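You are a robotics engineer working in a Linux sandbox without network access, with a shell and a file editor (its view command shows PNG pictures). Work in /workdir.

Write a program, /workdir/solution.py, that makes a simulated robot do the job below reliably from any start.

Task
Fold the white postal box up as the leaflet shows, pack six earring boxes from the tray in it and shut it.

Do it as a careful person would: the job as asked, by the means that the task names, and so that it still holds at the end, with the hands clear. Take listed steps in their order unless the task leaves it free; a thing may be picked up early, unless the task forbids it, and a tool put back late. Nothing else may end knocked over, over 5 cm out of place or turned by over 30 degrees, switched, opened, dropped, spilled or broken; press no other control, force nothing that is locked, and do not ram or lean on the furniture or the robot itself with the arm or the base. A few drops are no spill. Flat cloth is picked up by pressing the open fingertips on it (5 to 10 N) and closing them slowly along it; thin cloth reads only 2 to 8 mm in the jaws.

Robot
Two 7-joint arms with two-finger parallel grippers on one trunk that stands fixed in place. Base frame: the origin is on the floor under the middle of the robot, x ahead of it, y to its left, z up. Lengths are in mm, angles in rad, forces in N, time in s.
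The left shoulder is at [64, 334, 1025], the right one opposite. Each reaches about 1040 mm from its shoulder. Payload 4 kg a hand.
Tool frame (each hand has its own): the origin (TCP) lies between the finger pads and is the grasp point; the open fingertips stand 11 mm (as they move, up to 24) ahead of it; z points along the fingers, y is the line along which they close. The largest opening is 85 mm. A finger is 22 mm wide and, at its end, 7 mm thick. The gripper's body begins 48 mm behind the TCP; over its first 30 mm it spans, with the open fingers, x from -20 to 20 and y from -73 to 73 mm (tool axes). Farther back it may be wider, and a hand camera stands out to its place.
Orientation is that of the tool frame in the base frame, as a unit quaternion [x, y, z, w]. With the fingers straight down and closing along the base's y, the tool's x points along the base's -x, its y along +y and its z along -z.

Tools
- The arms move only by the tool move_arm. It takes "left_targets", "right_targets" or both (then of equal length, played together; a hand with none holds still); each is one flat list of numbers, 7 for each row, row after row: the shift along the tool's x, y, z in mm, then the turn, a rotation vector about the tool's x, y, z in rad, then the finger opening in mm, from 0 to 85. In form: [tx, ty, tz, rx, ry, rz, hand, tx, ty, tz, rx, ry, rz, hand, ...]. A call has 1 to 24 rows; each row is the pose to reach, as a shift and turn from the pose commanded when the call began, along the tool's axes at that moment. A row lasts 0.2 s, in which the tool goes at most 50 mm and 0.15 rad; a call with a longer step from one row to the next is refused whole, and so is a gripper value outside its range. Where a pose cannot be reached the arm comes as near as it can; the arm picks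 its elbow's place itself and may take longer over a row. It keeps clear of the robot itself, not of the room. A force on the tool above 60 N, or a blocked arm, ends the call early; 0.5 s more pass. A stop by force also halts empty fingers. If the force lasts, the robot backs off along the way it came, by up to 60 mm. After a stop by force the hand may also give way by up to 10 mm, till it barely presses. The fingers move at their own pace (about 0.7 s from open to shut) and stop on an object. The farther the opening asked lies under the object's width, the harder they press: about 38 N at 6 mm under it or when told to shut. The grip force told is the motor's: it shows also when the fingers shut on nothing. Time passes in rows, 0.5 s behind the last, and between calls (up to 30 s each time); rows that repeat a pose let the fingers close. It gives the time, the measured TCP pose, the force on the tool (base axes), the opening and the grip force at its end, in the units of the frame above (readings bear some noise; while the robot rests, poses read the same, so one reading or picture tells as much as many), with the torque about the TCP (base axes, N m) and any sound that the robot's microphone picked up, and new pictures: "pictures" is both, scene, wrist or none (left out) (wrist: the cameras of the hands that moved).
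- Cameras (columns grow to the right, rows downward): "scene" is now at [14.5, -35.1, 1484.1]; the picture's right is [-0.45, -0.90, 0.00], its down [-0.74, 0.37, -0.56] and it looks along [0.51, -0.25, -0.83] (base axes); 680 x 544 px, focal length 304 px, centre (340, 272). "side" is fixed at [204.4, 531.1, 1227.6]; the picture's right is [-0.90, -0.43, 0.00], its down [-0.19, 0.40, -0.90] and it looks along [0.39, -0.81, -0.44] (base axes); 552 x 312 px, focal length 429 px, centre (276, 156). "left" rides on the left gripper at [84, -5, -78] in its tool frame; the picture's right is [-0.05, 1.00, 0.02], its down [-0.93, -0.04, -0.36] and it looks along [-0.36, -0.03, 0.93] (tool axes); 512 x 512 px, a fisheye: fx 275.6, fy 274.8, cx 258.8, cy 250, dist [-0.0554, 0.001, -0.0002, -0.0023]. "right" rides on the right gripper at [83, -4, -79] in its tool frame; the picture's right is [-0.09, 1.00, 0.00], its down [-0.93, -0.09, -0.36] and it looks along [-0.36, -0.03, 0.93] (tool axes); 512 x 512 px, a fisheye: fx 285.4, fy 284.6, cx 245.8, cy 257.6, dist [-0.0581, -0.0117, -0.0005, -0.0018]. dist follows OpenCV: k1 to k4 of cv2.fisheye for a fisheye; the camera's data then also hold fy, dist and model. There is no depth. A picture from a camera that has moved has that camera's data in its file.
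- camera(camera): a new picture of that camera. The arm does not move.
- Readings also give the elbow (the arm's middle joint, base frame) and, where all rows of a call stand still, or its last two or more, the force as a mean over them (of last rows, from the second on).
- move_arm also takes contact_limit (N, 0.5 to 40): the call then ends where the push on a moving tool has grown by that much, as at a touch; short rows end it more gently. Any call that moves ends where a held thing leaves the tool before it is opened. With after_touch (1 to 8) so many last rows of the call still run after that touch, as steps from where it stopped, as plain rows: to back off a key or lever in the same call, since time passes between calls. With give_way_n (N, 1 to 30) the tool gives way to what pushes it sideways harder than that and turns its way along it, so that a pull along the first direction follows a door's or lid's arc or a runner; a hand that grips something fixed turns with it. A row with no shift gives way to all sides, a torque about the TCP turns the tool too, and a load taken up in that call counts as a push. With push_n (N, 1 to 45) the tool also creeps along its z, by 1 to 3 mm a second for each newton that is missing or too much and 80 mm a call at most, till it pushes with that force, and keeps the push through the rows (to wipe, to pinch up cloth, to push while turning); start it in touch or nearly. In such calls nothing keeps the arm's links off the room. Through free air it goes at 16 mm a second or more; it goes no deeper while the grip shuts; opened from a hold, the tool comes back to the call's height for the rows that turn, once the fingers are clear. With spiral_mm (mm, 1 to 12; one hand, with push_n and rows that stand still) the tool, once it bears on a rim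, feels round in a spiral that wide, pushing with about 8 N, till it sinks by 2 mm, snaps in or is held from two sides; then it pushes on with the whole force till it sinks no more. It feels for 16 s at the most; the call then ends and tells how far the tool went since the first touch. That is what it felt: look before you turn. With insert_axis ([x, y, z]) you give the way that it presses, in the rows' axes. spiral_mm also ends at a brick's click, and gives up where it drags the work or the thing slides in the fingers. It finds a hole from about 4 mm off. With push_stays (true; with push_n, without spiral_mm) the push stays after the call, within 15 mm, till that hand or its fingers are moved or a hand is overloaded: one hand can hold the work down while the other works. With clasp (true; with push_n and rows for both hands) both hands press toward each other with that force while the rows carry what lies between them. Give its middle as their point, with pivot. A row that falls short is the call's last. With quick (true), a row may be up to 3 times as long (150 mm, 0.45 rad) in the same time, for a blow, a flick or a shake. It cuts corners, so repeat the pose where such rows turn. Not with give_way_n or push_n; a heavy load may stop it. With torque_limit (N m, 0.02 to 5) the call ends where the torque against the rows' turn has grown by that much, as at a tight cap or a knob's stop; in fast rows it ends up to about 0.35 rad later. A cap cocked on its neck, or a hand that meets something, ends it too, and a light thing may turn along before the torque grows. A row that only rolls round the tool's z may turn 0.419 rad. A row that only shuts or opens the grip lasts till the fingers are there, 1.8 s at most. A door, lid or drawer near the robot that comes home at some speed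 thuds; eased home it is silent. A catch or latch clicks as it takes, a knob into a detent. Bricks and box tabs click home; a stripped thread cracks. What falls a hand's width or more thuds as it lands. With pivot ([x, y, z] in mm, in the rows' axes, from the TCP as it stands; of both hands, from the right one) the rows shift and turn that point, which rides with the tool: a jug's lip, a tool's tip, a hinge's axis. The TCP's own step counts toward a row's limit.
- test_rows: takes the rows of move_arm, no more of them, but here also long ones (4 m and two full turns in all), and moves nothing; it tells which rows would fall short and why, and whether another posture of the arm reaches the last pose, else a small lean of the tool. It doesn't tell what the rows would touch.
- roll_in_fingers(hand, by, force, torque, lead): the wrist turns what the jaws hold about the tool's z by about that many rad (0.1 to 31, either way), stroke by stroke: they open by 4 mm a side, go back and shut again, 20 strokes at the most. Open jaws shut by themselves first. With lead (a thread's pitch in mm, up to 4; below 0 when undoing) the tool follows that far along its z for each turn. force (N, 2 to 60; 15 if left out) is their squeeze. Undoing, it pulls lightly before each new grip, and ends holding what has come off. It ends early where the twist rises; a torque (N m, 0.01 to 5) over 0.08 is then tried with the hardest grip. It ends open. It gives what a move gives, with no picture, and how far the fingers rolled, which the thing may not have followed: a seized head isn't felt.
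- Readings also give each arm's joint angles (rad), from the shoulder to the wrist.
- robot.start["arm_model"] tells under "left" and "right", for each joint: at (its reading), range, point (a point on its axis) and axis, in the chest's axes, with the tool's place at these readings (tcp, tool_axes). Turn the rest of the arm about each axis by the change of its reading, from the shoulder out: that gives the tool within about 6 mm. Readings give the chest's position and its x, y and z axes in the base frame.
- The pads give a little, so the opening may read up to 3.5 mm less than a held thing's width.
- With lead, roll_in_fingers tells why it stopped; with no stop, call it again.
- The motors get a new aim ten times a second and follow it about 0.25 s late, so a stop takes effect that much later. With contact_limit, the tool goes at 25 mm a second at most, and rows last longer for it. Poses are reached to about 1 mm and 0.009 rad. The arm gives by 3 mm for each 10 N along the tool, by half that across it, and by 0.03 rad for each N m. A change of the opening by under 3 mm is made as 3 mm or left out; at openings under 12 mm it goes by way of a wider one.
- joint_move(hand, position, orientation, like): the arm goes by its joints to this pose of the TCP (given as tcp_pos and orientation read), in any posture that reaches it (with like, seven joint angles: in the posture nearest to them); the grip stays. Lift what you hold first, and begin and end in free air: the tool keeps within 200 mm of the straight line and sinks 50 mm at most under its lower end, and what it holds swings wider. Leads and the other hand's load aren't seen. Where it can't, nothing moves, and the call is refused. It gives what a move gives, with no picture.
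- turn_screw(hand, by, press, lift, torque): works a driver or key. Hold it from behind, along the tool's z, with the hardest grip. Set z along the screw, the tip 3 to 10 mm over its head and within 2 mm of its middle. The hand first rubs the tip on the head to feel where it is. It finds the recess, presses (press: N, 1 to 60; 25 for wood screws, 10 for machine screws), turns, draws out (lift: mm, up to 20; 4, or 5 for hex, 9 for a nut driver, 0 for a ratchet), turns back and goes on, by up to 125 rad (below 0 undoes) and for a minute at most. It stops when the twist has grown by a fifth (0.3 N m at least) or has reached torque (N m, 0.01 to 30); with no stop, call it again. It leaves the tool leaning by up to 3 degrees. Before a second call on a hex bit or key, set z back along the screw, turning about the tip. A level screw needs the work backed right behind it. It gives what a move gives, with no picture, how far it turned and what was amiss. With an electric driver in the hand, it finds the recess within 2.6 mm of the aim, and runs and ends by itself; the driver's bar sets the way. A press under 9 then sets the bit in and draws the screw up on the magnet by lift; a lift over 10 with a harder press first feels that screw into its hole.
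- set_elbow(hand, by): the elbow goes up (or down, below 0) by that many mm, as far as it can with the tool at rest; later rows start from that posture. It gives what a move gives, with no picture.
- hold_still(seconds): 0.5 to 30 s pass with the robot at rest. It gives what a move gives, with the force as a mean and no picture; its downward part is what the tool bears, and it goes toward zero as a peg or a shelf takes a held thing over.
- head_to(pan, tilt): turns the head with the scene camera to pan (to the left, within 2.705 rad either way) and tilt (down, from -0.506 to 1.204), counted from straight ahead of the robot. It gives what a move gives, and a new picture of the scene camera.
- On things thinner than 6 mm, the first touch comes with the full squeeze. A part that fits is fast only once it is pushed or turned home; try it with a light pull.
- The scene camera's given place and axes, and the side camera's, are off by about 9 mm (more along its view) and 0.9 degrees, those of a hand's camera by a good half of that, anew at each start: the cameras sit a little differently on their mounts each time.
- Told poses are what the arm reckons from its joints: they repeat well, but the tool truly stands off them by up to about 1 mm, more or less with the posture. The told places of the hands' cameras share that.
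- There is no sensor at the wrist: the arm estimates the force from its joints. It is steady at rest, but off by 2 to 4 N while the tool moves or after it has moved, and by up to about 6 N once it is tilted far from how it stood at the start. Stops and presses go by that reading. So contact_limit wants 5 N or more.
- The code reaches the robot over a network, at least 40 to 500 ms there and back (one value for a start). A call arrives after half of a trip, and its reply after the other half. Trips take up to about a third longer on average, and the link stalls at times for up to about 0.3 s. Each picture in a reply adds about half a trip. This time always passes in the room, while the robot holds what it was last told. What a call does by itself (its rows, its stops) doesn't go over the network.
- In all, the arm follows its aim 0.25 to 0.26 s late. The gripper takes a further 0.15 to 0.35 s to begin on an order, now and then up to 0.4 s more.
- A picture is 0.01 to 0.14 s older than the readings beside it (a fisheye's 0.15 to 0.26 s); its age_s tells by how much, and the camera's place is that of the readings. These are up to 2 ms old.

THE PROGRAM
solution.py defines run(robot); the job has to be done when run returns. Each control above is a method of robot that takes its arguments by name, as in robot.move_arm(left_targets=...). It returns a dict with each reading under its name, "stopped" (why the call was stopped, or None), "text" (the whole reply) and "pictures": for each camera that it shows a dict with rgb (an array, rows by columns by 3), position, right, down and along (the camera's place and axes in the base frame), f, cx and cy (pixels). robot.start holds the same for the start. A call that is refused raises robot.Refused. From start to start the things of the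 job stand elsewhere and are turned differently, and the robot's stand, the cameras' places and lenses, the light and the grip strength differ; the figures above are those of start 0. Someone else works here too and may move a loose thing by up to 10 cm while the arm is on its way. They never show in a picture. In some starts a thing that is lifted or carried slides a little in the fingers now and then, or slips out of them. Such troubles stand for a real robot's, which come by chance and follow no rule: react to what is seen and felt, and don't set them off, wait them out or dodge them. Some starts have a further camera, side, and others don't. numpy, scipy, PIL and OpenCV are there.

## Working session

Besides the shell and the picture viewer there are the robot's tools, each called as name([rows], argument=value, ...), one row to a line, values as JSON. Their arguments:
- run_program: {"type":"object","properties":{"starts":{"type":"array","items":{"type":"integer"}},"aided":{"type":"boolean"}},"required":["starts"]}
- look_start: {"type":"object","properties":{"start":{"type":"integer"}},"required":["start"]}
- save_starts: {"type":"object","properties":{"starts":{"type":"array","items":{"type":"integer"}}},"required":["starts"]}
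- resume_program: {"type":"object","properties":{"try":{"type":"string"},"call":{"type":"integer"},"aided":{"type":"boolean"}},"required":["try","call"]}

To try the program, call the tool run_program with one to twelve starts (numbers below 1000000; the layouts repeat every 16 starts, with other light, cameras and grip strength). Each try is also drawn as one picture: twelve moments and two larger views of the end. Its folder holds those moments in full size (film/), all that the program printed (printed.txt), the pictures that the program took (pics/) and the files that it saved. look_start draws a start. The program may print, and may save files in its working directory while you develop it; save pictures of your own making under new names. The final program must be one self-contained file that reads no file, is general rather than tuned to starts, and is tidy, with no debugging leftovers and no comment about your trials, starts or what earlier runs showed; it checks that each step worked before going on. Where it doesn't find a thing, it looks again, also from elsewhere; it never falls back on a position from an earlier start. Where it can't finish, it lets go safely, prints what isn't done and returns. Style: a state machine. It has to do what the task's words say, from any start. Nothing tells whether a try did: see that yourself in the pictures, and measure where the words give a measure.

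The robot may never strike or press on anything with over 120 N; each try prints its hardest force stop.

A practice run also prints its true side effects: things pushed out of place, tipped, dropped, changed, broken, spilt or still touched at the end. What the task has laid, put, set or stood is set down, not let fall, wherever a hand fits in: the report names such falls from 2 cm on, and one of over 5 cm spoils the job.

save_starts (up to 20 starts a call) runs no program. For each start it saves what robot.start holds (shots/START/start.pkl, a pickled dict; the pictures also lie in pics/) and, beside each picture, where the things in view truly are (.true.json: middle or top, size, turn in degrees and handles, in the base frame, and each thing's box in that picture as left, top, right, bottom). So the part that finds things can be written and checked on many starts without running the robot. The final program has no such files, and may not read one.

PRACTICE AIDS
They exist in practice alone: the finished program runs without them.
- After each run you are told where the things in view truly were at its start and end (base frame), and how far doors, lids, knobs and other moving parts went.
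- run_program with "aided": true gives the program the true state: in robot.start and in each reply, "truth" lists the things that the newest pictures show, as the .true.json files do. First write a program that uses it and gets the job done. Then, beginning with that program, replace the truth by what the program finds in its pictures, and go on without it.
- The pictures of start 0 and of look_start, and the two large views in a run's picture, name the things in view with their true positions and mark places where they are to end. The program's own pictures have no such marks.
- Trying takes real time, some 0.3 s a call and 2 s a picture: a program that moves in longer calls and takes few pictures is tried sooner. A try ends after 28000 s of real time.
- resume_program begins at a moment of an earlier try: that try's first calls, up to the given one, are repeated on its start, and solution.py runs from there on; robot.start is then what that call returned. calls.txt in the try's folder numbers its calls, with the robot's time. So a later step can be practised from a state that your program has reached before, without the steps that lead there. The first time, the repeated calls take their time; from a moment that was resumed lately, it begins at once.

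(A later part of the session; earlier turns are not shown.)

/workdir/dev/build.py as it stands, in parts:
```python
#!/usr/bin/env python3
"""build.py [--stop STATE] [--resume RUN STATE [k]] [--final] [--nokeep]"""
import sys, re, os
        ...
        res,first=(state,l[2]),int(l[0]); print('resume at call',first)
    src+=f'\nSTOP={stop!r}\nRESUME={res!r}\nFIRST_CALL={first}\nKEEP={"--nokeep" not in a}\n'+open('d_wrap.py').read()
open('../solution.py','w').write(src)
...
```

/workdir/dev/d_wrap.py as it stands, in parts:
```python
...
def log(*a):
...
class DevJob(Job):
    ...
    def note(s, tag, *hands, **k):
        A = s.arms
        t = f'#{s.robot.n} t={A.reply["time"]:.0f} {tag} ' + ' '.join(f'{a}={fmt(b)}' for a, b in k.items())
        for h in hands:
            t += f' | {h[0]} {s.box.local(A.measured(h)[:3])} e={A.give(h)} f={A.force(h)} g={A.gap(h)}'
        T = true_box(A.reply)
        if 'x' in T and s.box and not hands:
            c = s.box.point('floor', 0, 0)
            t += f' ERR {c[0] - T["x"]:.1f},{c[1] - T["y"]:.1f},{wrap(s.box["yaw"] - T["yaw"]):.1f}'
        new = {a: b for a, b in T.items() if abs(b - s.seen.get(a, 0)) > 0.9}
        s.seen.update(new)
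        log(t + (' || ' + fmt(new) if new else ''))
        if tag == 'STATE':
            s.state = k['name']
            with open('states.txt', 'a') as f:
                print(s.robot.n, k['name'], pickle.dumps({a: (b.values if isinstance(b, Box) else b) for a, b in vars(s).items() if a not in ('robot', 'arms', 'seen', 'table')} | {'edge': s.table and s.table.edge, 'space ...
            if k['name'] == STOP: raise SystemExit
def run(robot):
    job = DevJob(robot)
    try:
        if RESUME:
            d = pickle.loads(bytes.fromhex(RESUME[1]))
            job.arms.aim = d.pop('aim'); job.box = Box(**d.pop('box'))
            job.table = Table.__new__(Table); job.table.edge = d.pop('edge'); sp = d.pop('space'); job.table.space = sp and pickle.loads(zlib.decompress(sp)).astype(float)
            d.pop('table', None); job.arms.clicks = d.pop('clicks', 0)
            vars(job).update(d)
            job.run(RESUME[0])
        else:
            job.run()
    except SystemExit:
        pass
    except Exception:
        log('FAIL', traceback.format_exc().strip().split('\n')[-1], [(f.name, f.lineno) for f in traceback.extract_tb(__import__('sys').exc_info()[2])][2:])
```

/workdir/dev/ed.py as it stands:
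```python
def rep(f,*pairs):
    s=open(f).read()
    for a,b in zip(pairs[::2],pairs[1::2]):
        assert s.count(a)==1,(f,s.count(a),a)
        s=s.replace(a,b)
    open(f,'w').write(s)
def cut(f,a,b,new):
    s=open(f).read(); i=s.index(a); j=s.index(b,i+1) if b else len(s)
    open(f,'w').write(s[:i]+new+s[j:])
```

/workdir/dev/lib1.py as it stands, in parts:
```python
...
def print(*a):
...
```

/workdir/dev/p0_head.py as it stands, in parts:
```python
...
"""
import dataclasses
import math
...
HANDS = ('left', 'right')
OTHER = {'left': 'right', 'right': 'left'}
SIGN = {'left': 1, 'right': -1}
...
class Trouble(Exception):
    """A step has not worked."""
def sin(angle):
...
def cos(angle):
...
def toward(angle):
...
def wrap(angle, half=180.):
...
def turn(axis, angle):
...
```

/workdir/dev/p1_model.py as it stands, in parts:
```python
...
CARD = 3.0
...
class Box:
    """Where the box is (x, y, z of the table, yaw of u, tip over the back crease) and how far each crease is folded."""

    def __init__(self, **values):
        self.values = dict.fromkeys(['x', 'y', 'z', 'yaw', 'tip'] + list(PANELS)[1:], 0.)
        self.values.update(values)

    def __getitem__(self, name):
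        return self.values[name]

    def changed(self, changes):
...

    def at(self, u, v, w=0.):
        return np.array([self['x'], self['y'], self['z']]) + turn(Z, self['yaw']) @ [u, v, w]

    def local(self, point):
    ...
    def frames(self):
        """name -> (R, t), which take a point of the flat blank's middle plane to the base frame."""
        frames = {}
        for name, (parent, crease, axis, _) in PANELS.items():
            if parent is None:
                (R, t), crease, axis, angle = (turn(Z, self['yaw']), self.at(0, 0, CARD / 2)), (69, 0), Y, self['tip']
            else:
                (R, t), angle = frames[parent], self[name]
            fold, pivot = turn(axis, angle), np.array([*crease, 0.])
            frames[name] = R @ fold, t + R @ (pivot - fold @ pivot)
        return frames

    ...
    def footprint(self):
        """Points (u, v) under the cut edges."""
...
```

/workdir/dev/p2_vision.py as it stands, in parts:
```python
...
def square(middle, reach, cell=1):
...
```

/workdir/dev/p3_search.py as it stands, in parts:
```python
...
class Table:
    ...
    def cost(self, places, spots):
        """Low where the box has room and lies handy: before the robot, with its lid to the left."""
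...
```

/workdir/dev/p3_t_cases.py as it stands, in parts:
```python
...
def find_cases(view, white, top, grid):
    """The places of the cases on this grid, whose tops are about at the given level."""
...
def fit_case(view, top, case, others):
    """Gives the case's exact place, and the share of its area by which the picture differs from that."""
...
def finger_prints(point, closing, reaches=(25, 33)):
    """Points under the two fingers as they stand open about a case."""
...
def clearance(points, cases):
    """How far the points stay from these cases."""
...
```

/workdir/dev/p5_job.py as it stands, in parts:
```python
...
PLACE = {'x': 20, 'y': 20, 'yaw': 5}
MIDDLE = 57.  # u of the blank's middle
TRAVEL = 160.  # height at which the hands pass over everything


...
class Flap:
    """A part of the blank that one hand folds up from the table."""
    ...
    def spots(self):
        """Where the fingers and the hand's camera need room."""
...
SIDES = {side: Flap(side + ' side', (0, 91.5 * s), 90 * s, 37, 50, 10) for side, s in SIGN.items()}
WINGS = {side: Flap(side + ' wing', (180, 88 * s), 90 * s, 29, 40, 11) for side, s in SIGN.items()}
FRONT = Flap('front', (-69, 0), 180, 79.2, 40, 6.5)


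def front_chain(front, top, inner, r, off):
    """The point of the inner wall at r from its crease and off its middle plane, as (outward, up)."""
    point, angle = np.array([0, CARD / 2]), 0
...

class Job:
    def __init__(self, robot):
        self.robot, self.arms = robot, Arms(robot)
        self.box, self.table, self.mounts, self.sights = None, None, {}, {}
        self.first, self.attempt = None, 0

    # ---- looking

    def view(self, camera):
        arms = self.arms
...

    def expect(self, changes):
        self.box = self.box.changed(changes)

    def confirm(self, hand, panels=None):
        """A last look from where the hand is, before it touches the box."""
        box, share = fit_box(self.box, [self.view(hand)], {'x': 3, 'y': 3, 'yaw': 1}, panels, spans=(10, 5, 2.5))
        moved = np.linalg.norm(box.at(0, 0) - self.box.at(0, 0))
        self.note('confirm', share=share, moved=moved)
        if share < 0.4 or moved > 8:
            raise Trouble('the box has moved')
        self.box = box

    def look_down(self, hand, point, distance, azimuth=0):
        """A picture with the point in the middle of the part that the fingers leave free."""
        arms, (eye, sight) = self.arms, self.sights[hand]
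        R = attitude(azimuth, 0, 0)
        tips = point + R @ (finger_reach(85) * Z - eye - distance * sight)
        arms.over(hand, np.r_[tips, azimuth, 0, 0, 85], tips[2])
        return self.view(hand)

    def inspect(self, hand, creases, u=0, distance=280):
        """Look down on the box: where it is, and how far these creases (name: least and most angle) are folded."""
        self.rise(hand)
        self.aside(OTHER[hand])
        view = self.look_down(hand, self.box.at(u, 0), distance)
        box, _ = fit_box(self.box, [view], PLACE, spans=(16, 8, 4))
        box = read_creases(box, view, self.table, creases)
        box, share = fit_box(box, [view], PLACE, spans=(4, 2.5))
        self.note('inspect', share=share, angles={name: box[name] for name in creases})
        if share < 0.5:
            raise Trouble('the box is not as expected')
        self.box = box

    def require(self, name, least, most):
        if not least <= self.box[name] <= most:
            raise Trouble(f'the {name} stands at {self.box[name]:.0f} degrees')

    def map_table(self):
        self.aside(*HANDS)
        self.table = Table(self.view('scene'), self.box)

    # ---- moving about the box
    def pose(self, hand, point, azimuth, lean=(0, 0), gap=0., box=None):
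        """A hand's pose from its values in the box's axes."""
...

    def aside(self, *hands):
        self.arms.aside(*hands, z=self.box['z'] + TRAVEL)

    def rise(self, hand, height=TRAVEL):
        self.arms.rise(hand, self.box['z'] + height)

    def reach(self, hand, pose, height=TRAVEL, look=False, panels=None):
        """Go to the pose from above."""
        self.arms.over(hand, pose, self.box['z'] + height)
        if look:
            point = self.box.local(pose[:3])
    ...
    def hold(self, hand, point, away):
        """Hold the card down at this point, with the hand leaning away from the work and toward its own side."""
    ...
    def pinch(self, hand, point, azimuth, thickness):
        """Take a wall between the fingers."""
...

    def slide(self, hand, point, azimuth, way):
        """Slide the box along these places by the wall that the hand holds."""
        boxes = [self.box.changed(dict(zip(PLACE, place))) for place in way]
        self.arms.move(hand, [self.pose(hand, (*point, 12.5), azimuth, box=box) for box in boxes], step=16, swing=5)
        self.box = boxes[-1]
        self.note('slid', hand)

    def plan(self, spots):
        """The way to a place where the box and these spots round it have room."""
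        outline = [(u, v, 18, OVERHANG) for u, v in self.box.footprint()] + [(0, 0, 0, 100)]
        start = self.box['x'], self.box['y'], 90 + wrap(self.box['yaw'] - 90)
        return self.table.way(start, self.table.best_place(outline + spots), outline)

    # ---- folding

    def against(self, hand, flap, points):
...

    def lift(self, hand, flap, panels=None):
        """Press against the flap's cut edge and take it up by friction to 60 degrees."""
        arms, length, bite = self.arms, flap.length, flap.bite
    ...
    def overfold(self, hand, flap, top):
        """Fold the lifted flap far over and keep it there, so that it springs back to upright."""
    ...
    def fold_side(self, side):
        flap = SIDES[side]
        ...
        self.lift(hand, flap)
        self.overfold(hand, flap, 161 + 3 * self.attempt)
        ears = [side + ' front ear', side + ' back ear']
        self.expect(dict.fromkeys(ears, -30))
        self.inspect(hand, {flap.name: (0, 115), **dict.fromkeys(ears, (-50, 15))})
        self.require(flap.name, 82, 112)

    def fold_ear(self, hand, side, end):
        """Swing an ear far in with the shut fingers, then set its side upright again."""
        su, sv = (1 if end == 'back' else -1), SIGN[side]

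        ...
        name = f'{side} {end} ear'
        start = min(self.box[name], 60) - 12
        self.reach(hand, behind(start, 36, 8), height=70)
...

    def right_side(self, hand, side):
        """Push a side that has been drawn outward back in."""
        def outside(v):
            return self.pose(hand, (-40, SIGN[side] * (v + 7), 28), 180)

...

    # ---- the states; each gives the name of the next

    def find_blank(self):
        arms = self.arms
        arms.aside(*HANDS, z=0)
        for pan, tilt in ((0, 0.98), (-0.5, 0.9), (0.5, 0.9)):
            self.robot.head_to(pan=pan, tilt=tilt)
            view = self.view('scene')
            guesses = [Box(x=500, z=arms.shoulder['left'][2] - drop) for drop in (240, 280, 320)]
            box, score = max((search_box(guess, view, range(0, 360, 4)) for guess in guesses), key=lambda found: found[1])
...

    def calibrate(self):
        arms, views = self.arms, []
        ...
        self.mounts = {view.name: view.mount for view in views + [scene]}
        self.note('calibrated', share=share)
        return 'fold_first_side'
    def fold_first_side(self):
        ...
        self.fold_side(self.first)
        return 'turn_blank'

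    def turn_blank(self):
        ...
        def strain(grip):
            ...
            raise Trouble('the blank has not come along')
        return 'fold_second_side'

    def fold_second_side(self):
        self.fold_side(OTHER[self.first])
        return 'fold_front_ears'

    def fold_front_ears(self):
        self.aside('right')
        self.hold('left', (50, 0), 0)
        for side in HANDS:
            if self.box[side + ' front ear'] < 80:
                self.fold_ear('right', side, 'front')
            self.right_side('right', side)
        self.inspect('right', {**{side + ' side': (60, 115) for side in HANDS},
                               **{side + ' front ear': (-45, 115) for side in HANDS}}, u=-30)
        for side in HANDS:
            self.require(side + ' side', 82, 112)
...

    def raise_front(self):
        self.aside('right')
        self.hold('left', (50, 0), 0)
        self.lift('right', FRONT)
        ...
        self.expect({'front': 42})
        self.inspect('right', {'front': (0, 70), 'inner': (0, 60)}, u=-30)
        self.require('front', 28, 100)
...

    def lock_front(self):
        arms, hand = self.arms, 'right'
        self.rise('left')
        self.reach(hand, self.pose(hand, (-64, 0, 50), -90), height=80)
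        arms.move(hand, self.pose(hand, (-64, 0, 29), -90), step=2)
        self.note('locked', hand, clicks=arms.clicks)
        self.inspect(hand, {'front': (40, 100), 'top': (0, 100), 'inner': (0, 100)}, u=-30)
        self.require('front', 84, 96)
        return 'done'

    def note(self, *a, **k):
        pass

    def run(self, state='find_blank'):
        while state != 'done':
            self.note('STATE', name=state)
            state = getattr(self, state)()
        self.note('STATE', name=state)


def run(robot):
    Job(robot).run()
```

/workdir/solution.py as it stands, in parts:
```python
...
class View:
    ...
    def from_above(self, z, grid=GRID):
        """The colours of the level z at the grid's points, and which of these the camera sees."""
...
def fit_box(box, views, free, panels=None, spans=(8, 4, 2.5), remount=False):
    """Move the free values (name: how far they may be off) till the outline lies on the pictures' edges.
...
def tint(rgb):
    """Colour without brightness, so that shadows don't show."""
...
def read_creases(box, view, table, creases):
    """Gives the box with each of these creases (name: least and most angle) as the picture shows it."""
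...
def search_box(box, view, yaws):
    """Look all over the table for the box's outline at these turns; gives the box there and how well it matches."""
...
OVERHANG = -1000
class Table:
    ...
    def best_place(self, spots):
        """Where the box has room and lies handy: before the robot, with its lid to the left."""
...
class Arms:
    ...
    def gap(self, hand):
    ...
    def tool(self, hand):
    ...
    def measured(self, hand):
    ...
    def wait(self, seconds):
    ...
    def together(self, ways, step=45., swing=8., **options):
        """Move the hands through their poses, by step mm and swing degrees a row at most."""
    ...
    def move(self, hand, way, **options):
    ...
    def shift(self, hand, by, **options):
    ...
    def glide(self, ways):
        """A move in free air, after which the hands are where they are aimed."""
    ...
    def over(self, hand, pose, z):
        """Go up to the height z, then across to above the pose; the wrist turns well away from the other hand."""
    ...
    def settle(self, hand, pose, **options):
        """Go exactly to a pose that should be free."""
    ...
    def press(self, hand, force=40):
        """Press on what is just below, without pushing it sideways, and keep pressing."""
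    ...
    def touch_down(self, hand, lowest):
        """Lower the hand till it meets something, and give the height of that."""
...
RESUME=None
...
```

```bash
cd /workdir/dev && python - <<'EOF'
from ed import *
f='p5_job.py'
rep(f,"""TRAVEL = 160.  # height at which the hands pass over everything
""","""TRAVEL = 160.  # height at which the hands pass over the things on the table
BERTHS = [(u, v) for u in (29, -16) for v in (0, 51, -51)]  # where the cases go
TRIES = 5
""",
"""FRONT = Flap('front', (-69, 0), 180, 79.2, 40, 6.5)
""","""FRONT = Flap('front', (-69, 0), 180, 79.2, 40, 6.5)
LID_SPOTS = (WINGS['left'].spots() + WINGS['right'].spots()
             + [(u, s * v, room, OVERHANG) for s in (1, -1)
                for u, v, room in ((-95, 15, 20), (256, 135, 35), (264, 70, 18), (300, 25, 25))])
""",
"""class Job:
""","""def both(part, value):
    return {f'{side} {part}': value for side in HANDS}


class Job:
""",
"        self.first, self.attempt = None, 0\n","""        self.whites, self.first, self.source, self.berth, self.taken = {}, None, None, None, None
        self.packed, self.failed, self.failures = 0, None, collections.Counter()
""",
"161 + 3 * self.attempt","161 + 2 * self.failures[self.state]",
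"""{'x': 3, 'y': 3, 'yaw': 1}, panels, spans=(10, 5, 2.5))""","""free, panels, spans=(12, 6, 4))""",
"""        box, share = fit_box(self.box, [self.view(hand)],""","""        free = {'x': 3, 'y': 3, 'yaw': 1, **{name: 3 for name in ('left side', 'right side', 'back') if self.box[name]}}
        box, share = fit_box(self.box, [self.view(hand)],""",
"""            raise Trouble('the box has moved')
        self.box = box
""","""            raise Trouble('the box has moved')
        self.expect({name: box[name] for name in PLACE})
""",
"        arms.over(hand, np.r_[tips, azimuth, 0, 0, 85], tips[2])","        arms.over(hand, np.r_[tips, azimuth, 0, 0, 85], self.clear())",
"""        self.arms.aside(*hands, z=self.box['z'] + TRAVEL)

    def rise(self, hand, height=TRAVEL):
        self.arms.rise(hand, self.box['z'] + height)

    def reach(self, hand, pose, height=TRAVEL, look=False, panels=None):
        \"\"\"Go to the pose from above.\"\"\"
        self.arms.over(hand, pose, self.box['z'] + height)
""","""        self.arms.aside(*hands, z=self.clear())

    def rise(self, hand):
        self.arms.rise(hand, self.clear())

    def reach(self, hand, pose, height=None, look=False, panels=None):
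        \"\"\"Go to the pose from above.\"\"\"
        self.arms.over(hand, pose, self.box['z'] + height if height else self.clear())
""",
"    def aside(self, *hands):","""    def clear(self):
        return self.box['z'] + max(TRAVEL, self.box.height() + 30)

    def aside(self, *hands):""",
"**dict.fromkeys(ears, (-50, 15))})","**dict.fromkeys(ears, (-50, 15))}, (0, 40 * SIGN[side]))",
"""        self.note('calibrated'""","""        for view in views + [scene]:
            rgb, seen = view.from_above(z, square(self.box.at(MIDDLE, 0), 60, 2))
            self.whites[view.name] = np.median(tint(rgb)[seen], 0)
        self.note('calibrated'""",
"def right_side(self, hand, side):","def right_side(self, hand, side, end):",
"return self.pose(hand, (-40, SIGN[side] * (v + 7), 28), 180)","return self.pose(hand, (40 * END[end], SIGN[side] * (v + 7), 28), 90 - 90 * END[end])",
"(1 if end == 'back' else -1), SIGN[side]","END[end], SIGN[side]",
"MIDDLE = 57.","END = {'front': -1, 'back': 1}\nMIDDLE = 57.",
"start = min(self.box[name], 60) - 12","start = -55",
)
rep('p0_head.py','import dataclasses','import collections\nimport dataclasses')
cut(f,'    def inspect(','    def require(','''    def inspect(self, hand, creases, point=(0, 0), distance=290):
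        """Look down on the box: where it is, and how far these creases (name: least and most angle) are folded."""
        self.rise(hand)
        self.aside(OTHER[hand])
        view = self.look_down(hand, self.box.at(*point), distance)
        fits = []
        for box in self.box.stances():
            box, _ = fit_box(box, [view], {**PLACE, **dict.fromkeys(creases, 3)}, spans=(16, 8, 4))
            if creases:
                box = read_creases(box, view, self.table, creases)
            fits.append(fit_box(box, [view], {**PLACE, **dict.fromkeys(creases, 0.5)}, spans=(8, 4, 2.5)))
        box, share = max(fits, key=lambda fit: fit[1])
        self.note('inspect', shares=[round(fit[1], 2) for fit in fits], angles={name: box[name] for name in creases})
        if share < 0.45:
            raise Trouble('the box is not as expected')
        self.box = box
        return view

''')
cut(f,'    def slide(','    # ---- folding','''    def make_room(self, spots):
        """Slide the box by a standing wall to where it lies handy and these spots round it have room."""
        self.map_table()
        outline = [(u, v, 18, OVERHANG) for u, v in self.box.footprint()] + [(0, 0, 0, 100)]
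        start = self.box['x'], self.box['y'], 90 + wrap(self.box['yaw'] - 90)
        goal = self.table.best_place(outline + spots)
        self.note('room', now=self.table.cost(start, outline + spots), best=self.table.cost(goal, outline + spots), goal=goal)
        if self.table.cost(start, outline + spots) < self.table.cost(goal, outline + spots) + 60:
            return
        self.set_upright()
        boxes = [self.box.changed(dict(zip(PLACE, place))) for place in self.table.way(start, goal, outline)]

        def way(hand, point, azimuth, _):
            return [self.pose(hand, (*point, 12.5), azimuth, box=box) for box in boxes]

        grips = [(hand, SIDES[self.first].crease, azimuth, CARD) for hand in HANDS for azimuth in (0, 180)]
        grip = min(grips, key=lambda grip: sum(self.arms.strain(grip[0], pose) + abs(pose[3]) / 100 for pose in way(*grip)))
        if self.box['front'] > 80:
            grip = FRONT_GRIP
        self.pinch(*grip)
        self.arms.move(grip[0], way(*grip), step=16, swing=5)
        self.box = boxes[-1]
        self.note('slid', grip[0])
        self.arms.grip(grip[0], 34)
        self.inspect(grip[0], {}, (40, 0))
        if np.linalg.norm(self.box.at(0, 0)[:2] - goal[:2]) > 10 or abs(self.box['yaw'] - goal[2]) > 6:
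            raise Trouble('the box has not come along')

''')
rep(f,"LID_SPOTS = (","FRONT_GRIP = 'right', (-66, 0), -90, 3 * CARD\nLID_SPOTS = (")
rep(f,"    # ---- the states;",'''    def fold_ears(self, hand, end):
        for side in HANDS:
            if self.box[f'{side} {end} ear'] < 80:
                self.fold_ear(hand, side, end)
            self.right_side(hand, side, end)
        self.rise(hand)

    def check_ears(self, hand, end):
        self.inspect(hand, {**both('side', (60, 105)), **both(end + ' ear', (-45, 115))}, (30 * END[end], 0))
        for side in HANDS:
            self.require(side + ' side', 82, 112)
            self.require(f'{side} {end} ear', 80, 120)

    def corner(self, hand, point, lean, gap):
        """The pose with the fingers' corners that face the box's middle at this point (u, w)."""
        u, w = point + 11 * SIGN[hand] * toward(-lean)
        return self.pose(hand, (u, 0, w), 90 - 90 * SIGN[hand], (lean, 0), gap)

    def set_upright(self):
        """Press the floor back down if the box rests on its open lid."""
        if self.box['on lid']:
            angles = np.linspace(self.box['back'] + 20, -4, 8)
            way = [self.pose('right', (69 - 60 * cos(a) + 8 * sin(a), 0, 6 + 60 * sin(a)), -90, (0.2 * a, 0)) for a in angles]
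            self.aside('left')
            self.reach('right', way[0], look=True)
            self.arms.move('right', way, step=6)
            self.note('untipped', 'right')
            self.expect({'on lid': 0})
            self.inspect_lid('right')
            if self.box['on lid']:
                raise Trouble('the box does not stay upright')

    def inspect_lid(self, hand, creases=()):
        return self.inspect(hand, {'back': (0, 70), **dict(creases)}, (130, 0), 330)

    def fold_wing(self, side):
        """The right hand presses the open lid to the table, which tips the box up, and the left folds the wing."""
        flap, s, arms = WINGS[side], SIGN[side], self.arms
        self.make_room(LID_SPOTS)
        way = [self.pose('right', (69 + 85 * cos(a) - 8 * sin(a), -30 * s, 9 + 85 * sin(a)), -90 * s, (-12, -10 * s))
               for a in np.linspace(10 if self.box['on lid'] else self.box['back'] + 20, 2, 8)]
        self.reach('right', way[0], look=True)
        arms.move('right', way, step=10)
        arms.press('right')
        self.note('tipped', 'right')
        self.expect({'on lid': 1})
        self.lift('left', flap, ['lid', 'tuck', 'left wing', 'right wing'])
        self.overfold('left', flap, 163 + 3 * self.failures[self.state])
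        self.inspect_lid('left', {flap.name: (0, 120)})
        self.require(flap.name, 90, 125)

    def set_down(self, pose):
        """Lower the held case at this pose till it stands, and let go."""
        arms = self.arms
        arms.over('right', pose, self.box['z'] + CARRY + self.taken[1])
        height = arms.touch_down('right', self.box['z'] - 5)
        self.note('down', 'right')
        arms.move('right', changed(arms.aim['right'], z=height + 0.3))
        arms.grip('right', CASE_SIDE + 6)
        self.taken = None
        arms.move('right', changed(arms.aim['right'], z=self.box['z'] + 50), step=15)

    def holds_case(self):
        return abs(self.arms.gap('right') - CASE_SIDE) < 4 and self.arms.reply['right_grip_force'] > 5

    def cases_in(self, view, point, reach):
        return find_cases(view, self.whites[view.name], self.box['z'] + TRAY_FLOOR + CASE_HEIGHT, square(point, reach))

    def in_box(self, case):
        return (np.abs(self.box.local([*case[:2], 0])[:2]) < (62, 88)).all()

    def easiest(self, view, wanted, cases):
        """The wanted case that leaves the fingers most room, with the hand's azimuth in place of its yaw."""
        def bother(grip):
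            others = [case for case in cases if np.linalg.norm(case[:2] - grip[:2]) > 1]
            prints, beyond = finger_prints(grip, grip[2] + 90), finger_prints(grip, grip[2] + 90, (36, 41))
            rim = np.maximum(0, (tint(view.from_above(self.box['z'] + TRAY_RIM, beyond[None])[0]) - self.whites['right'])[..., 0])
            walls = min(abs(max(np.abs(self.box.local([*point, 0])[:2]) - (66, 91.5))) for point in prints)
            return (max(0, 4 - clearance(prints, others)) + max(0, 10 - walls) + 10 * rim.mean()
                    + abs(grip[2] - self.box['yaw'] + 150) / 200)

        return min((np.r_[case[:2], wrap(case[2], 45) + quarter] for case in wanted for quarter in (-90, 0)), key=bother)

    # ---- the states;''')
rep(f,"TRIES = 5","CARRY = 45.  # height at which a case passes over the front wall\nTRIES = 5")
cut(f,"        return 'turn_blank'","    def raise_front",'''        return 'fold_second_side'

    def fold_second_side(self):
        self.make_room(FRONT.spots()[:6] + SIDES[OTHER[self.first]].spots())
        self.fold_side(OTHER[self.first])
        return 'fold_front_ears'

    def fold_front_ears(self):
        self.make_room(FRONT.spots()[:6])
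        self.aside('right')
        self.hold('left', (50, 0), 0)
        self.fold_ears('right', 'front')
        self.check_ears('right', 'front')
        return 'raise_front'

''')
rep(f,"""    def raise_front(self):
""","""    def raise_front(self):
        self.make_room(FRONT.spots()[:6])
""","{'front': (0, 70), 'inner': (0, 60)}, u=-30","{'front': (0, 70), 'inner': (0, 60), **both('side', (70, 105))}, (-70, 0)")
cut(f,"    def lock_front",None,'''    def lock_front(self):
        """Press the rolled wall down till both its tabs have clicked into the floor."""
        arms, hand = self.arms, 'right'
        self.rise('left')
        for v in (0, 50, -50):
            self.reach(hand, self.pose(hand, (-64, v, 50), -90), height=70)
            arms.move(hand, self.pose(hand, (-64, v, 29), -90), step=2)
            self.note('locked', hand, clicks=arms.clicks)
            if arms.clicks >= 2:
                break
        self.inspect(hand, {'front': (40, 100)}, (-30, 0))
        self.require('front', 84, 96)
        if arms.clicks < 2:
            raise Trouble('the tabs have not clicked home')
        self.expect({'front': 90})
        return 'fold_back_ears'

    def fold_back_ears(self):
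        self.make_room(LID_SPOTS)
        self.pinch(*FRONT_GRIP)
        self.fold_ears('left', 'back')
        self.arms.grip('right', 34)
        self.check_ears('left', 'back')
        return 'raise_back'

    def raise_back(self):
        """The right hand tilts the box, so that the left gets under the lid's end and folds the back wall up by it."""
        arms, most = self.arms, 30

        def tilted(point, tilt):
            return turn(Z, tilt)[:2, :2] @ np.add(point, (70.5, 0)) + (-70.5, tilt / 8)

        def holding(tilt):
            u, w = tilted((-66, 12), tilt)
            return self.pose('right', (u, 0, w), -90, (-tilt, 0))

        def under(tilt, back, lean, off=0):
            end = tilted(np.add((69, CARD / 2), 195 * toward(back) + CARD / 2 * toward(back - 90)), tilt)
            return self.corner('left', end - 16 * toward(90 - lean) + off * toward(-lean), lean, 40)

        self.make_room(LID_SPOTS)
        self.pinch(*FRONT_GRIP)
        back = max(0, self.box['back'])
        most = max(0, most - back)
        self.reach('left', under(most, back, 30, 30))
        arms.move('right', [holding(tilt) for tilt in np.linspace(0, most, 6)], swing=3)
        arms.move('left', under(most, back, 30, 4), step=10)
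        self.note('tilted', 'right', 'left')
        shares = np.linspace(0.125, 1, 8)
        arms.together({'right': [holding(most * (1 - k)) for k in shares],
                       'left': [under(most * (1 - k), back + (46 - back) * k, 30 - 8 * k) for k in shares]}, swing=2.3)
        self.note('level', 'right', 'left')
        arms.move('left', [under(0, angle, 20) for angle in (55, 65, 75, 85, 95, 103)], step=12)
        self.note('back top', 'right', 'left')
        arms.wait(2)
        arms.move('left', [under(0, angle, 20) for angle in (90, 75, 60, 45, 38)] + [under(0, 38, 20, 20)], step=20)
        arms.grip('right', 34)
        self.expect({'back': 42})
        self.inspect_lid('left', {'lid': (-5, 30)})
        self.require('back', 30, 70)
        return 'fold_far_wing'

    def fold_far_wing(self):
        self.fold_wing('right')
        return 'fold_near_wing'

    def fold_near_wing(self):
        self.fold_wing('left')
        return 'fold_tuck'

    def fold_tuck(self):
        """Bend the lid's flap square only, so that it keeps the spring that holds the lid shut."""
        def holding(lowered, tuck, gap=0, off=0):
            box = self.box.changed({'back': self.box['back'] - lowered, 'tuck': tuck})
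            angle = box['back'] + box['lid'] + max(tuck, 15)
            return self.pose('left', box.local(box.point('tuck', 241 + off, 0)), -90, (90 - angle, 0), gap)

        self.set_upright()
        self.make_room(LID_SPOTS)
        self.aside('right')
        arms, tuck = self.arms, self.box['tuck']
        self.reach('left', holding(0, tuck, 40, 45), look=True)
        arms.move('left', holding(0, tuck, 40), step=15)
        arms.grip('left', 0)
        self.note('tuck held', 'left')
        if arms.gap('left') < CARD / 3:
            raise Trouble('the flap is not between the fingers')
        arms.move('left', [holding(18 * k, tuck + (92 - tuck) * k) for k in np.linspace(0.1, 1, 10)], swing=4)
        self.note('tuck top', 'left')
        arms.wait(10)
        arms.move('left', [holding(18 * k, 55 + 37 * k) for k in (0.75, 0.5, 0.25, 0)], swing=4)
        arms.grip('left', 30)
        self.expect({'tuck': 55})
        self.inspect_lid('left', {'tuck': (0, 100)})
        self.require('tuck', 42, 90)
        return 'pick_case'

    def pick_case(self):
        """Count the packed cases; while some are missing, take up one that lies astray or one from the tray."""
        arms, hand = self.arms, 'right'
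        self.set_upright()
        view = self.inspect(hand, {})
        cases = self.cases_in(view, self.box.at(0, 0), 130)
        inside = [case for case in cases if self.in_box(case)]
        berths = np.array([self.box.at(*berth)[:2] for berth in BERTHS])
        wanted = [case for case in inside if np.linalg.norm(berths - case[:2], axis=1).min() > 8]
        free = [berth for berth, at in zip(BERTHS, berths) if clearance(at[None], inside) > -10]
        self.note('count', inside=[np.r_[self.box.local([*c[:2], 0])[:2], wrap(c[2] - self.box['yaw'], 45)].round().tolist() for c in inside])
        if len(inside) > self.packed:
            self.packed = len(inside)
            self.failures.clear()
        if not free:
            return 'shut_lid'
        if not wanted:
            view, cases = self.find_source()
            wanted = cases
        grip = self.easiest(view, wanted, cases)
        others = [case for case in cases + inside if np.linalg.norm(case[:2] - grip[:2]) > 1]
        self.berth = max(free, key=lambda berth: min(21, clearance(self.box.at(*berth)[None, :2], others)))
        top = self.box['z'] + TRAY_FLOOR + CASE_HEIGHT
        self.reach(hand, np.r_[grip[:2], top + 45, grip[2], 0, 0, CASE_SIDE + 11])
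        case, misfit = fit_case(self.view(hand), top, grip, others)
        self.note('case', grip=grip, case=case, misfit=misfit)
        if misfit > 0.3 or np.linalg.norm(case[:2] - grip[:2]) > 8:
            raise Trouble('the earring box has moved')
        grip += np.r_[case[:2] - grip[:2], wrap(case[2] - grip[2], 45)] / 2
        arms.settle(hand, np.r_[grip[:2], top + 6, grip[2], 0, 0, CASE_SIDE + 11])
        ground = arms.touch_down(hand, self.box['z'] - 5)
        self.note('ground', hand)
        if ground > top - 5:
            raise Trouble('the fingers do not get beside the earring box')
        arms.move(hand, changed(arms.aim[hand], z=ground + 1.5))
        arms.grip(hand, CASE_SIDE - 3.5)
        self.note('gripped', hand, force=arms.reply['right_grip_force'])
        if not self.holds_case():
            raise Trouble('the earring box is not between the fingers')
        self.taken = arms.aim[hand], 1.5 + max(0, ground - self.box['z'] - TRAY_FLOOR)
        return 'place_case'

    def find_source(self):
        """A view of the cases that are still to be packed, and their places."""
        for pan, tilt in ((None, None), *HEAD_VIEWS):
            if pan is not None:
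                self.aside(*HANDS)
                self.robot.head_to(pan=pan, tilt=tilt)
                cases = [case for case in self.cases_in(self.view('scene'), self.box.at(-150, 0), 400) if not self.in_box(case)]
                self.source = min(cases, key=lambda case: np.abs(cases - case)[:, :2].sum(), default=None)
            if self.source is not None:
                view = self.look_down('right', np.r_[self.source[:2], self.box['z']], 290)
                cases = [case for case in self.cases_in(view, self.source, 170) if not self.in_box(case)]
                if cases:
                    self.source = np.mean(cases, 0)
                    return view, cases
        raise Trouble('no earring box is in sight')

    def place_case(self):
        arms, hand = self.arms, 'right'

        def above():
            return self.pose(hand, (*self.berth, CARRY + self.taken[1]), 180, gap=arms.aim[hand][6])

        arms.move(hand, changed(arms.aim[hand], z=above()[2]), step=15)
        arms.move(hand, above(), step=30)
        self.note('carried', hand, force=arms.reply['right_grip_force'])
        if not self.holds_case():
            raise Trouble('the earring box has slipped out')
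        self.confirm(hand)
        arms.settle(hand, above())
        self.set_down(above())
        return 'pick_case'

    def shut_lid(self):
        """The left hand swings the lid over while the right holds the box, then guides the flap in behind the front wall."""
        arms = self.arms

        def holding(v, gap, off=0):
            return self.pose('right', (-22 - off * sin(45), v, 29 + off * cos(45)), 0, (-45, 0), gap)

        def on_lid(back, rise, r=95, lean=35, off=0):
            off += CARD / 2 + max(0, 22 * sin(lean - rise))
            point = (69, CARD / 2) + 37 * toward(back) + r * toward(180 - rise) + off * toward(90 - rise)
            return self.corner('left', point, lean, 50)

        def at_tuck(*points):
            return [self.corner('right', np.array(point), -3, 50) for point in points]

        self.make_room(LID_SPOTS)
        self.inspect_lid('right', {'lid': (-5, 80)})
        v = min((91.5, -91.5), key=lambda v: arms.strain('right', holding(v, 0)))
        self.reach('right', holding(v, 25, 60), look=True)
        arms.move('right', holding(v, 25), step=15)
        arms.grip('right', 0)
        self.note('side held', 'right')
        if not 0.3 * CARD < arms.gap('right') < 2 * CARD:
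            raise Trouble('the wall is not between the fingers')
        arms.shift('right', -3 * Z)
        back, rise = self.box['back'], 180 - self.box['back'] - self.box['lid']
        behind = on_lid(back, rise, 122, 20, 20)
        self.reach('left', behind + np.r_[20 * toward(self.box['yaw']), np.zeros(5)])
        way = [(65, 110, 112, 25), (90, 80, 110), (90, 60, 100), (90, 42, 98)]
        arms.move('left', [behind] + [on_lid(*point) for point in way if point[1] < rise], step=8)
        self.note('half', 'left', 'right')
        arms.grip('right', 20)
        arms.glide({'right': holding(v, 20, 70)})
        arms.move('right', at_tuck((-130, 90), (-100, 56)), step=20)
        arms.move('left', [on_lid(90, 30), on_lid(90, 17)], step=5)
        self.note('low', 'left', 'right')
        arms.move('right', at_tuck((-80, 56), (-72, 52), (-65, 47), (-58, 43.5)), step=4)
        self.note('pushed', 'left', 'right')
        arms.move('left', [on_lid(90, rise) for rise in (13, 9, 5)], step=3)
        self.note('in', 'left', 'right')
        arms.move('right', at_tuck((-85, 50)), step=5)
        arms.move('left', [on_lid(90, 0), on_lid(90, 0, off=-1)], step=3)
        self.note('shut', 'left', 'right')
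        self.expect({'back': 90, 'lid': 90, 'tuck': 90, **both('wing', 90), **both('back ear', 90)})
        self.aside(*HANDS)
        arms.wait(10)
        self.inspect('right', {'back': (30, 95), 'lid': (0, 100)}, (0, -60))
        self.require('back', 84, 96)
        self.require('lid', 84, 100)
        return 'done'

    def let_go(self):
        """Put down what is held, and draw both hands back."""
        arms = self.arms
        if self.taken and self.holds_case():
            self.set_down(self.taken[0])
        self.taken = None
        for hand in HANDS:
            arms.aim[hand] = arms.measured(hand)
            if self.box and arms.aim[hand][2] < self.clear() - 5:
                if arms.reply[hand + '_grip_force'] > 5 and arms.gap(hand) > 1:
                    arms.grip(hand, min(85, arms.gap(hand) + 15))
                arms.shift(hand, -50 * arms.tool(hand)[1][:, 2], step=10)
        arms.aside(*HANDS, z=self.clear() if self.box else 0)

    def recover(self):
        """Find the box anew, and go back to the step that failed."""
        self.let_go()
        self.find_box(self.box.stances(), self.box['yaw'] + np.arange(-48, 49, 4), PLACE, 0.4)
        if self.failed == 'lock_front' and self.box['front'] < 84:
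            self.expect({'top': 50, 'inner': 50})
            return 'roll_front'
        return 'pick_case' if self.failed == 'place_case' else self.failed

    def note(self, *a, **k):
        pass

    def run(self):
        while self.state != 'done':
            self.note('STATE', name=self.state)
            try:
                self.state = getattr(self, self.state)()
            except (Trouble, self.robot.Refused) as trouble:
                print(f'{self.state}: {trouble}')
                self.note('TROUBLE', text=str(trouble))
                if self.state != 'recover':
                    self.failed = self.state
                self.failures[self.failed] += 1
                if self.failures[self.failed] == TRIES:
                    return self.give_up()
                self.state = 'recover' if self.table else 'find_blank'
        self.note('STATE', name=self.state)
        print('The box is folded, packed with six earring boxes and shut.')

    def give_up(self):
        try:
            self.let_go()
        except (Trouble, self.robot.Refused) as trouble:
            print(f'The hands may not be clear: {trouble}')
        left = STEPS[STEPS.index(self.failed):]
        print(f'Not done: {", ".join(left).replace("_", " ")}. {self.packed} of six earring boxes are packed.')


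def run(robot):
    Job(robot).run()
''')
cut(f,"    def find_blank","    def calibrate",'''    def find_blank(self):
        self.let_go()
        guesses = [Box(x=500, z=self.arms.shoulder['left'][2] - drop) for drop in (240, 280, 320)]
        self.find_box(guesses, range(0, 360, 4), {**PLACE, 'z': 30}, 0.55)
        return 'calibrate'

''')
rep(f,"    def expect(self",'''    def find_box(self, guesses, yaws, free, enough):
        """Look round with the head till enough of the box's outline is seen."""
        for pan, tilt in HEAD_VIEWS:
            self.robot.head_to(pan=pan, tilt=tilt)
            view = self.view('scene')
            box, score = max((search_box(guess, view, yaws) for guess in guesses), key=lambda found: found[1])
            box, share = fit_box(box, [view], free, spans=(5, 3, 2.5))
            self.note('found', score=score, share=share)
            if share > enough:
                self.box = box
                return
        raise Trouble('the box is not in sight')

    def expect(self''',
"""        self.aside(*HANDS)
        self.table =""","""        self.aside(*HANDS)
        self.robot.head_to(pan=HEAD_VIEWS[0][0], tilt=HEAD_VIEWS[0][1])
        self.table =""",
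"TRIES = 5\n","""HEAD_VIEWS = (0, 0.98), (-0.5, 0.9), (0.5, 0.9)
STEPS = ['find_blank', 'calibrate', 'fold_first_side', 'fold_second_side', 'fold_front_ears', 'raise_front', 'roll_front',
         'lock_front', 'fold_back_ears', 'raise_back', 'fold_far_wing', 'fold_near_wing', 'fold_tuck', 'pick_case',
         'place_case', 'shut_lid']
TRIES = 5
""",
"        self.packed, self.failed, self.failures = 0, None, collections.Counter()","        self.packed, self.state, self.failed, self.failures = 0, STEPS[0], None, collections.Counter()")
rep('p1_model.py',"'yaw', 'tip']","'yaw', 'on lid']","(69, 0), Y, self['tip']","(69, 0), Y, tip",
"        frames = {}\n","        frames, tip = {}, self['on lid'] * self['back']\n",
"tip over the back crease","whether it is tipped back on its lid",
"    def at(self, u, v",'''    def stances(self):
        """The ways in which it can stand as it is folded."""
        return [self] + [self.changed({'on lid': 1 - self['on lid']})] * (20 < self['back'] < 70)

    def at(self, u, v''')
rep('p1_model.py',"* (20 < self['back'] < 70)","* int(20 < self['back'] < 70)")
rep('d_wrap.py',"            job.run(RESUME[0])","            job.state = RESUME[0]; job.run()",
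"            s.state = k['name']\n","",
"        if tag == 'STATE':","        if tag == 'TROUBLE':\n            log('   at', [(f.name, f.lineno) for f in traceback.extract_tb(__import__('sys').exc_info()[2])][1:])\n            s.nt = getattr(s, 'nt', 0) + 1\n            if s.nt > MAXT: raise SystemExit\n        if tag in PEEK: s.view(PEEK[tag]); s.note('peek')\n        if tag == 'STATE':")
rep('build.py',"KEEP={","MAXT={a[a.index(\"--maxt\")+1] if \"--maxt\" in a else 99}\\nPEEK={dict(x.split(\":\") for x in a[a.index(\"--peek\")+1].split(\",\")) if \"--peek\" in a else {}}\\nKEEP={")
EOF
./build.py --maxt 1 --peek "tilted:scene,back top:scene,tipped:scene,tuck top:scene,half:scene,pushed:right,in:right"; python -m pyflakes ../solution.py 2>/dev/null | head
```

```text
(no output)
```

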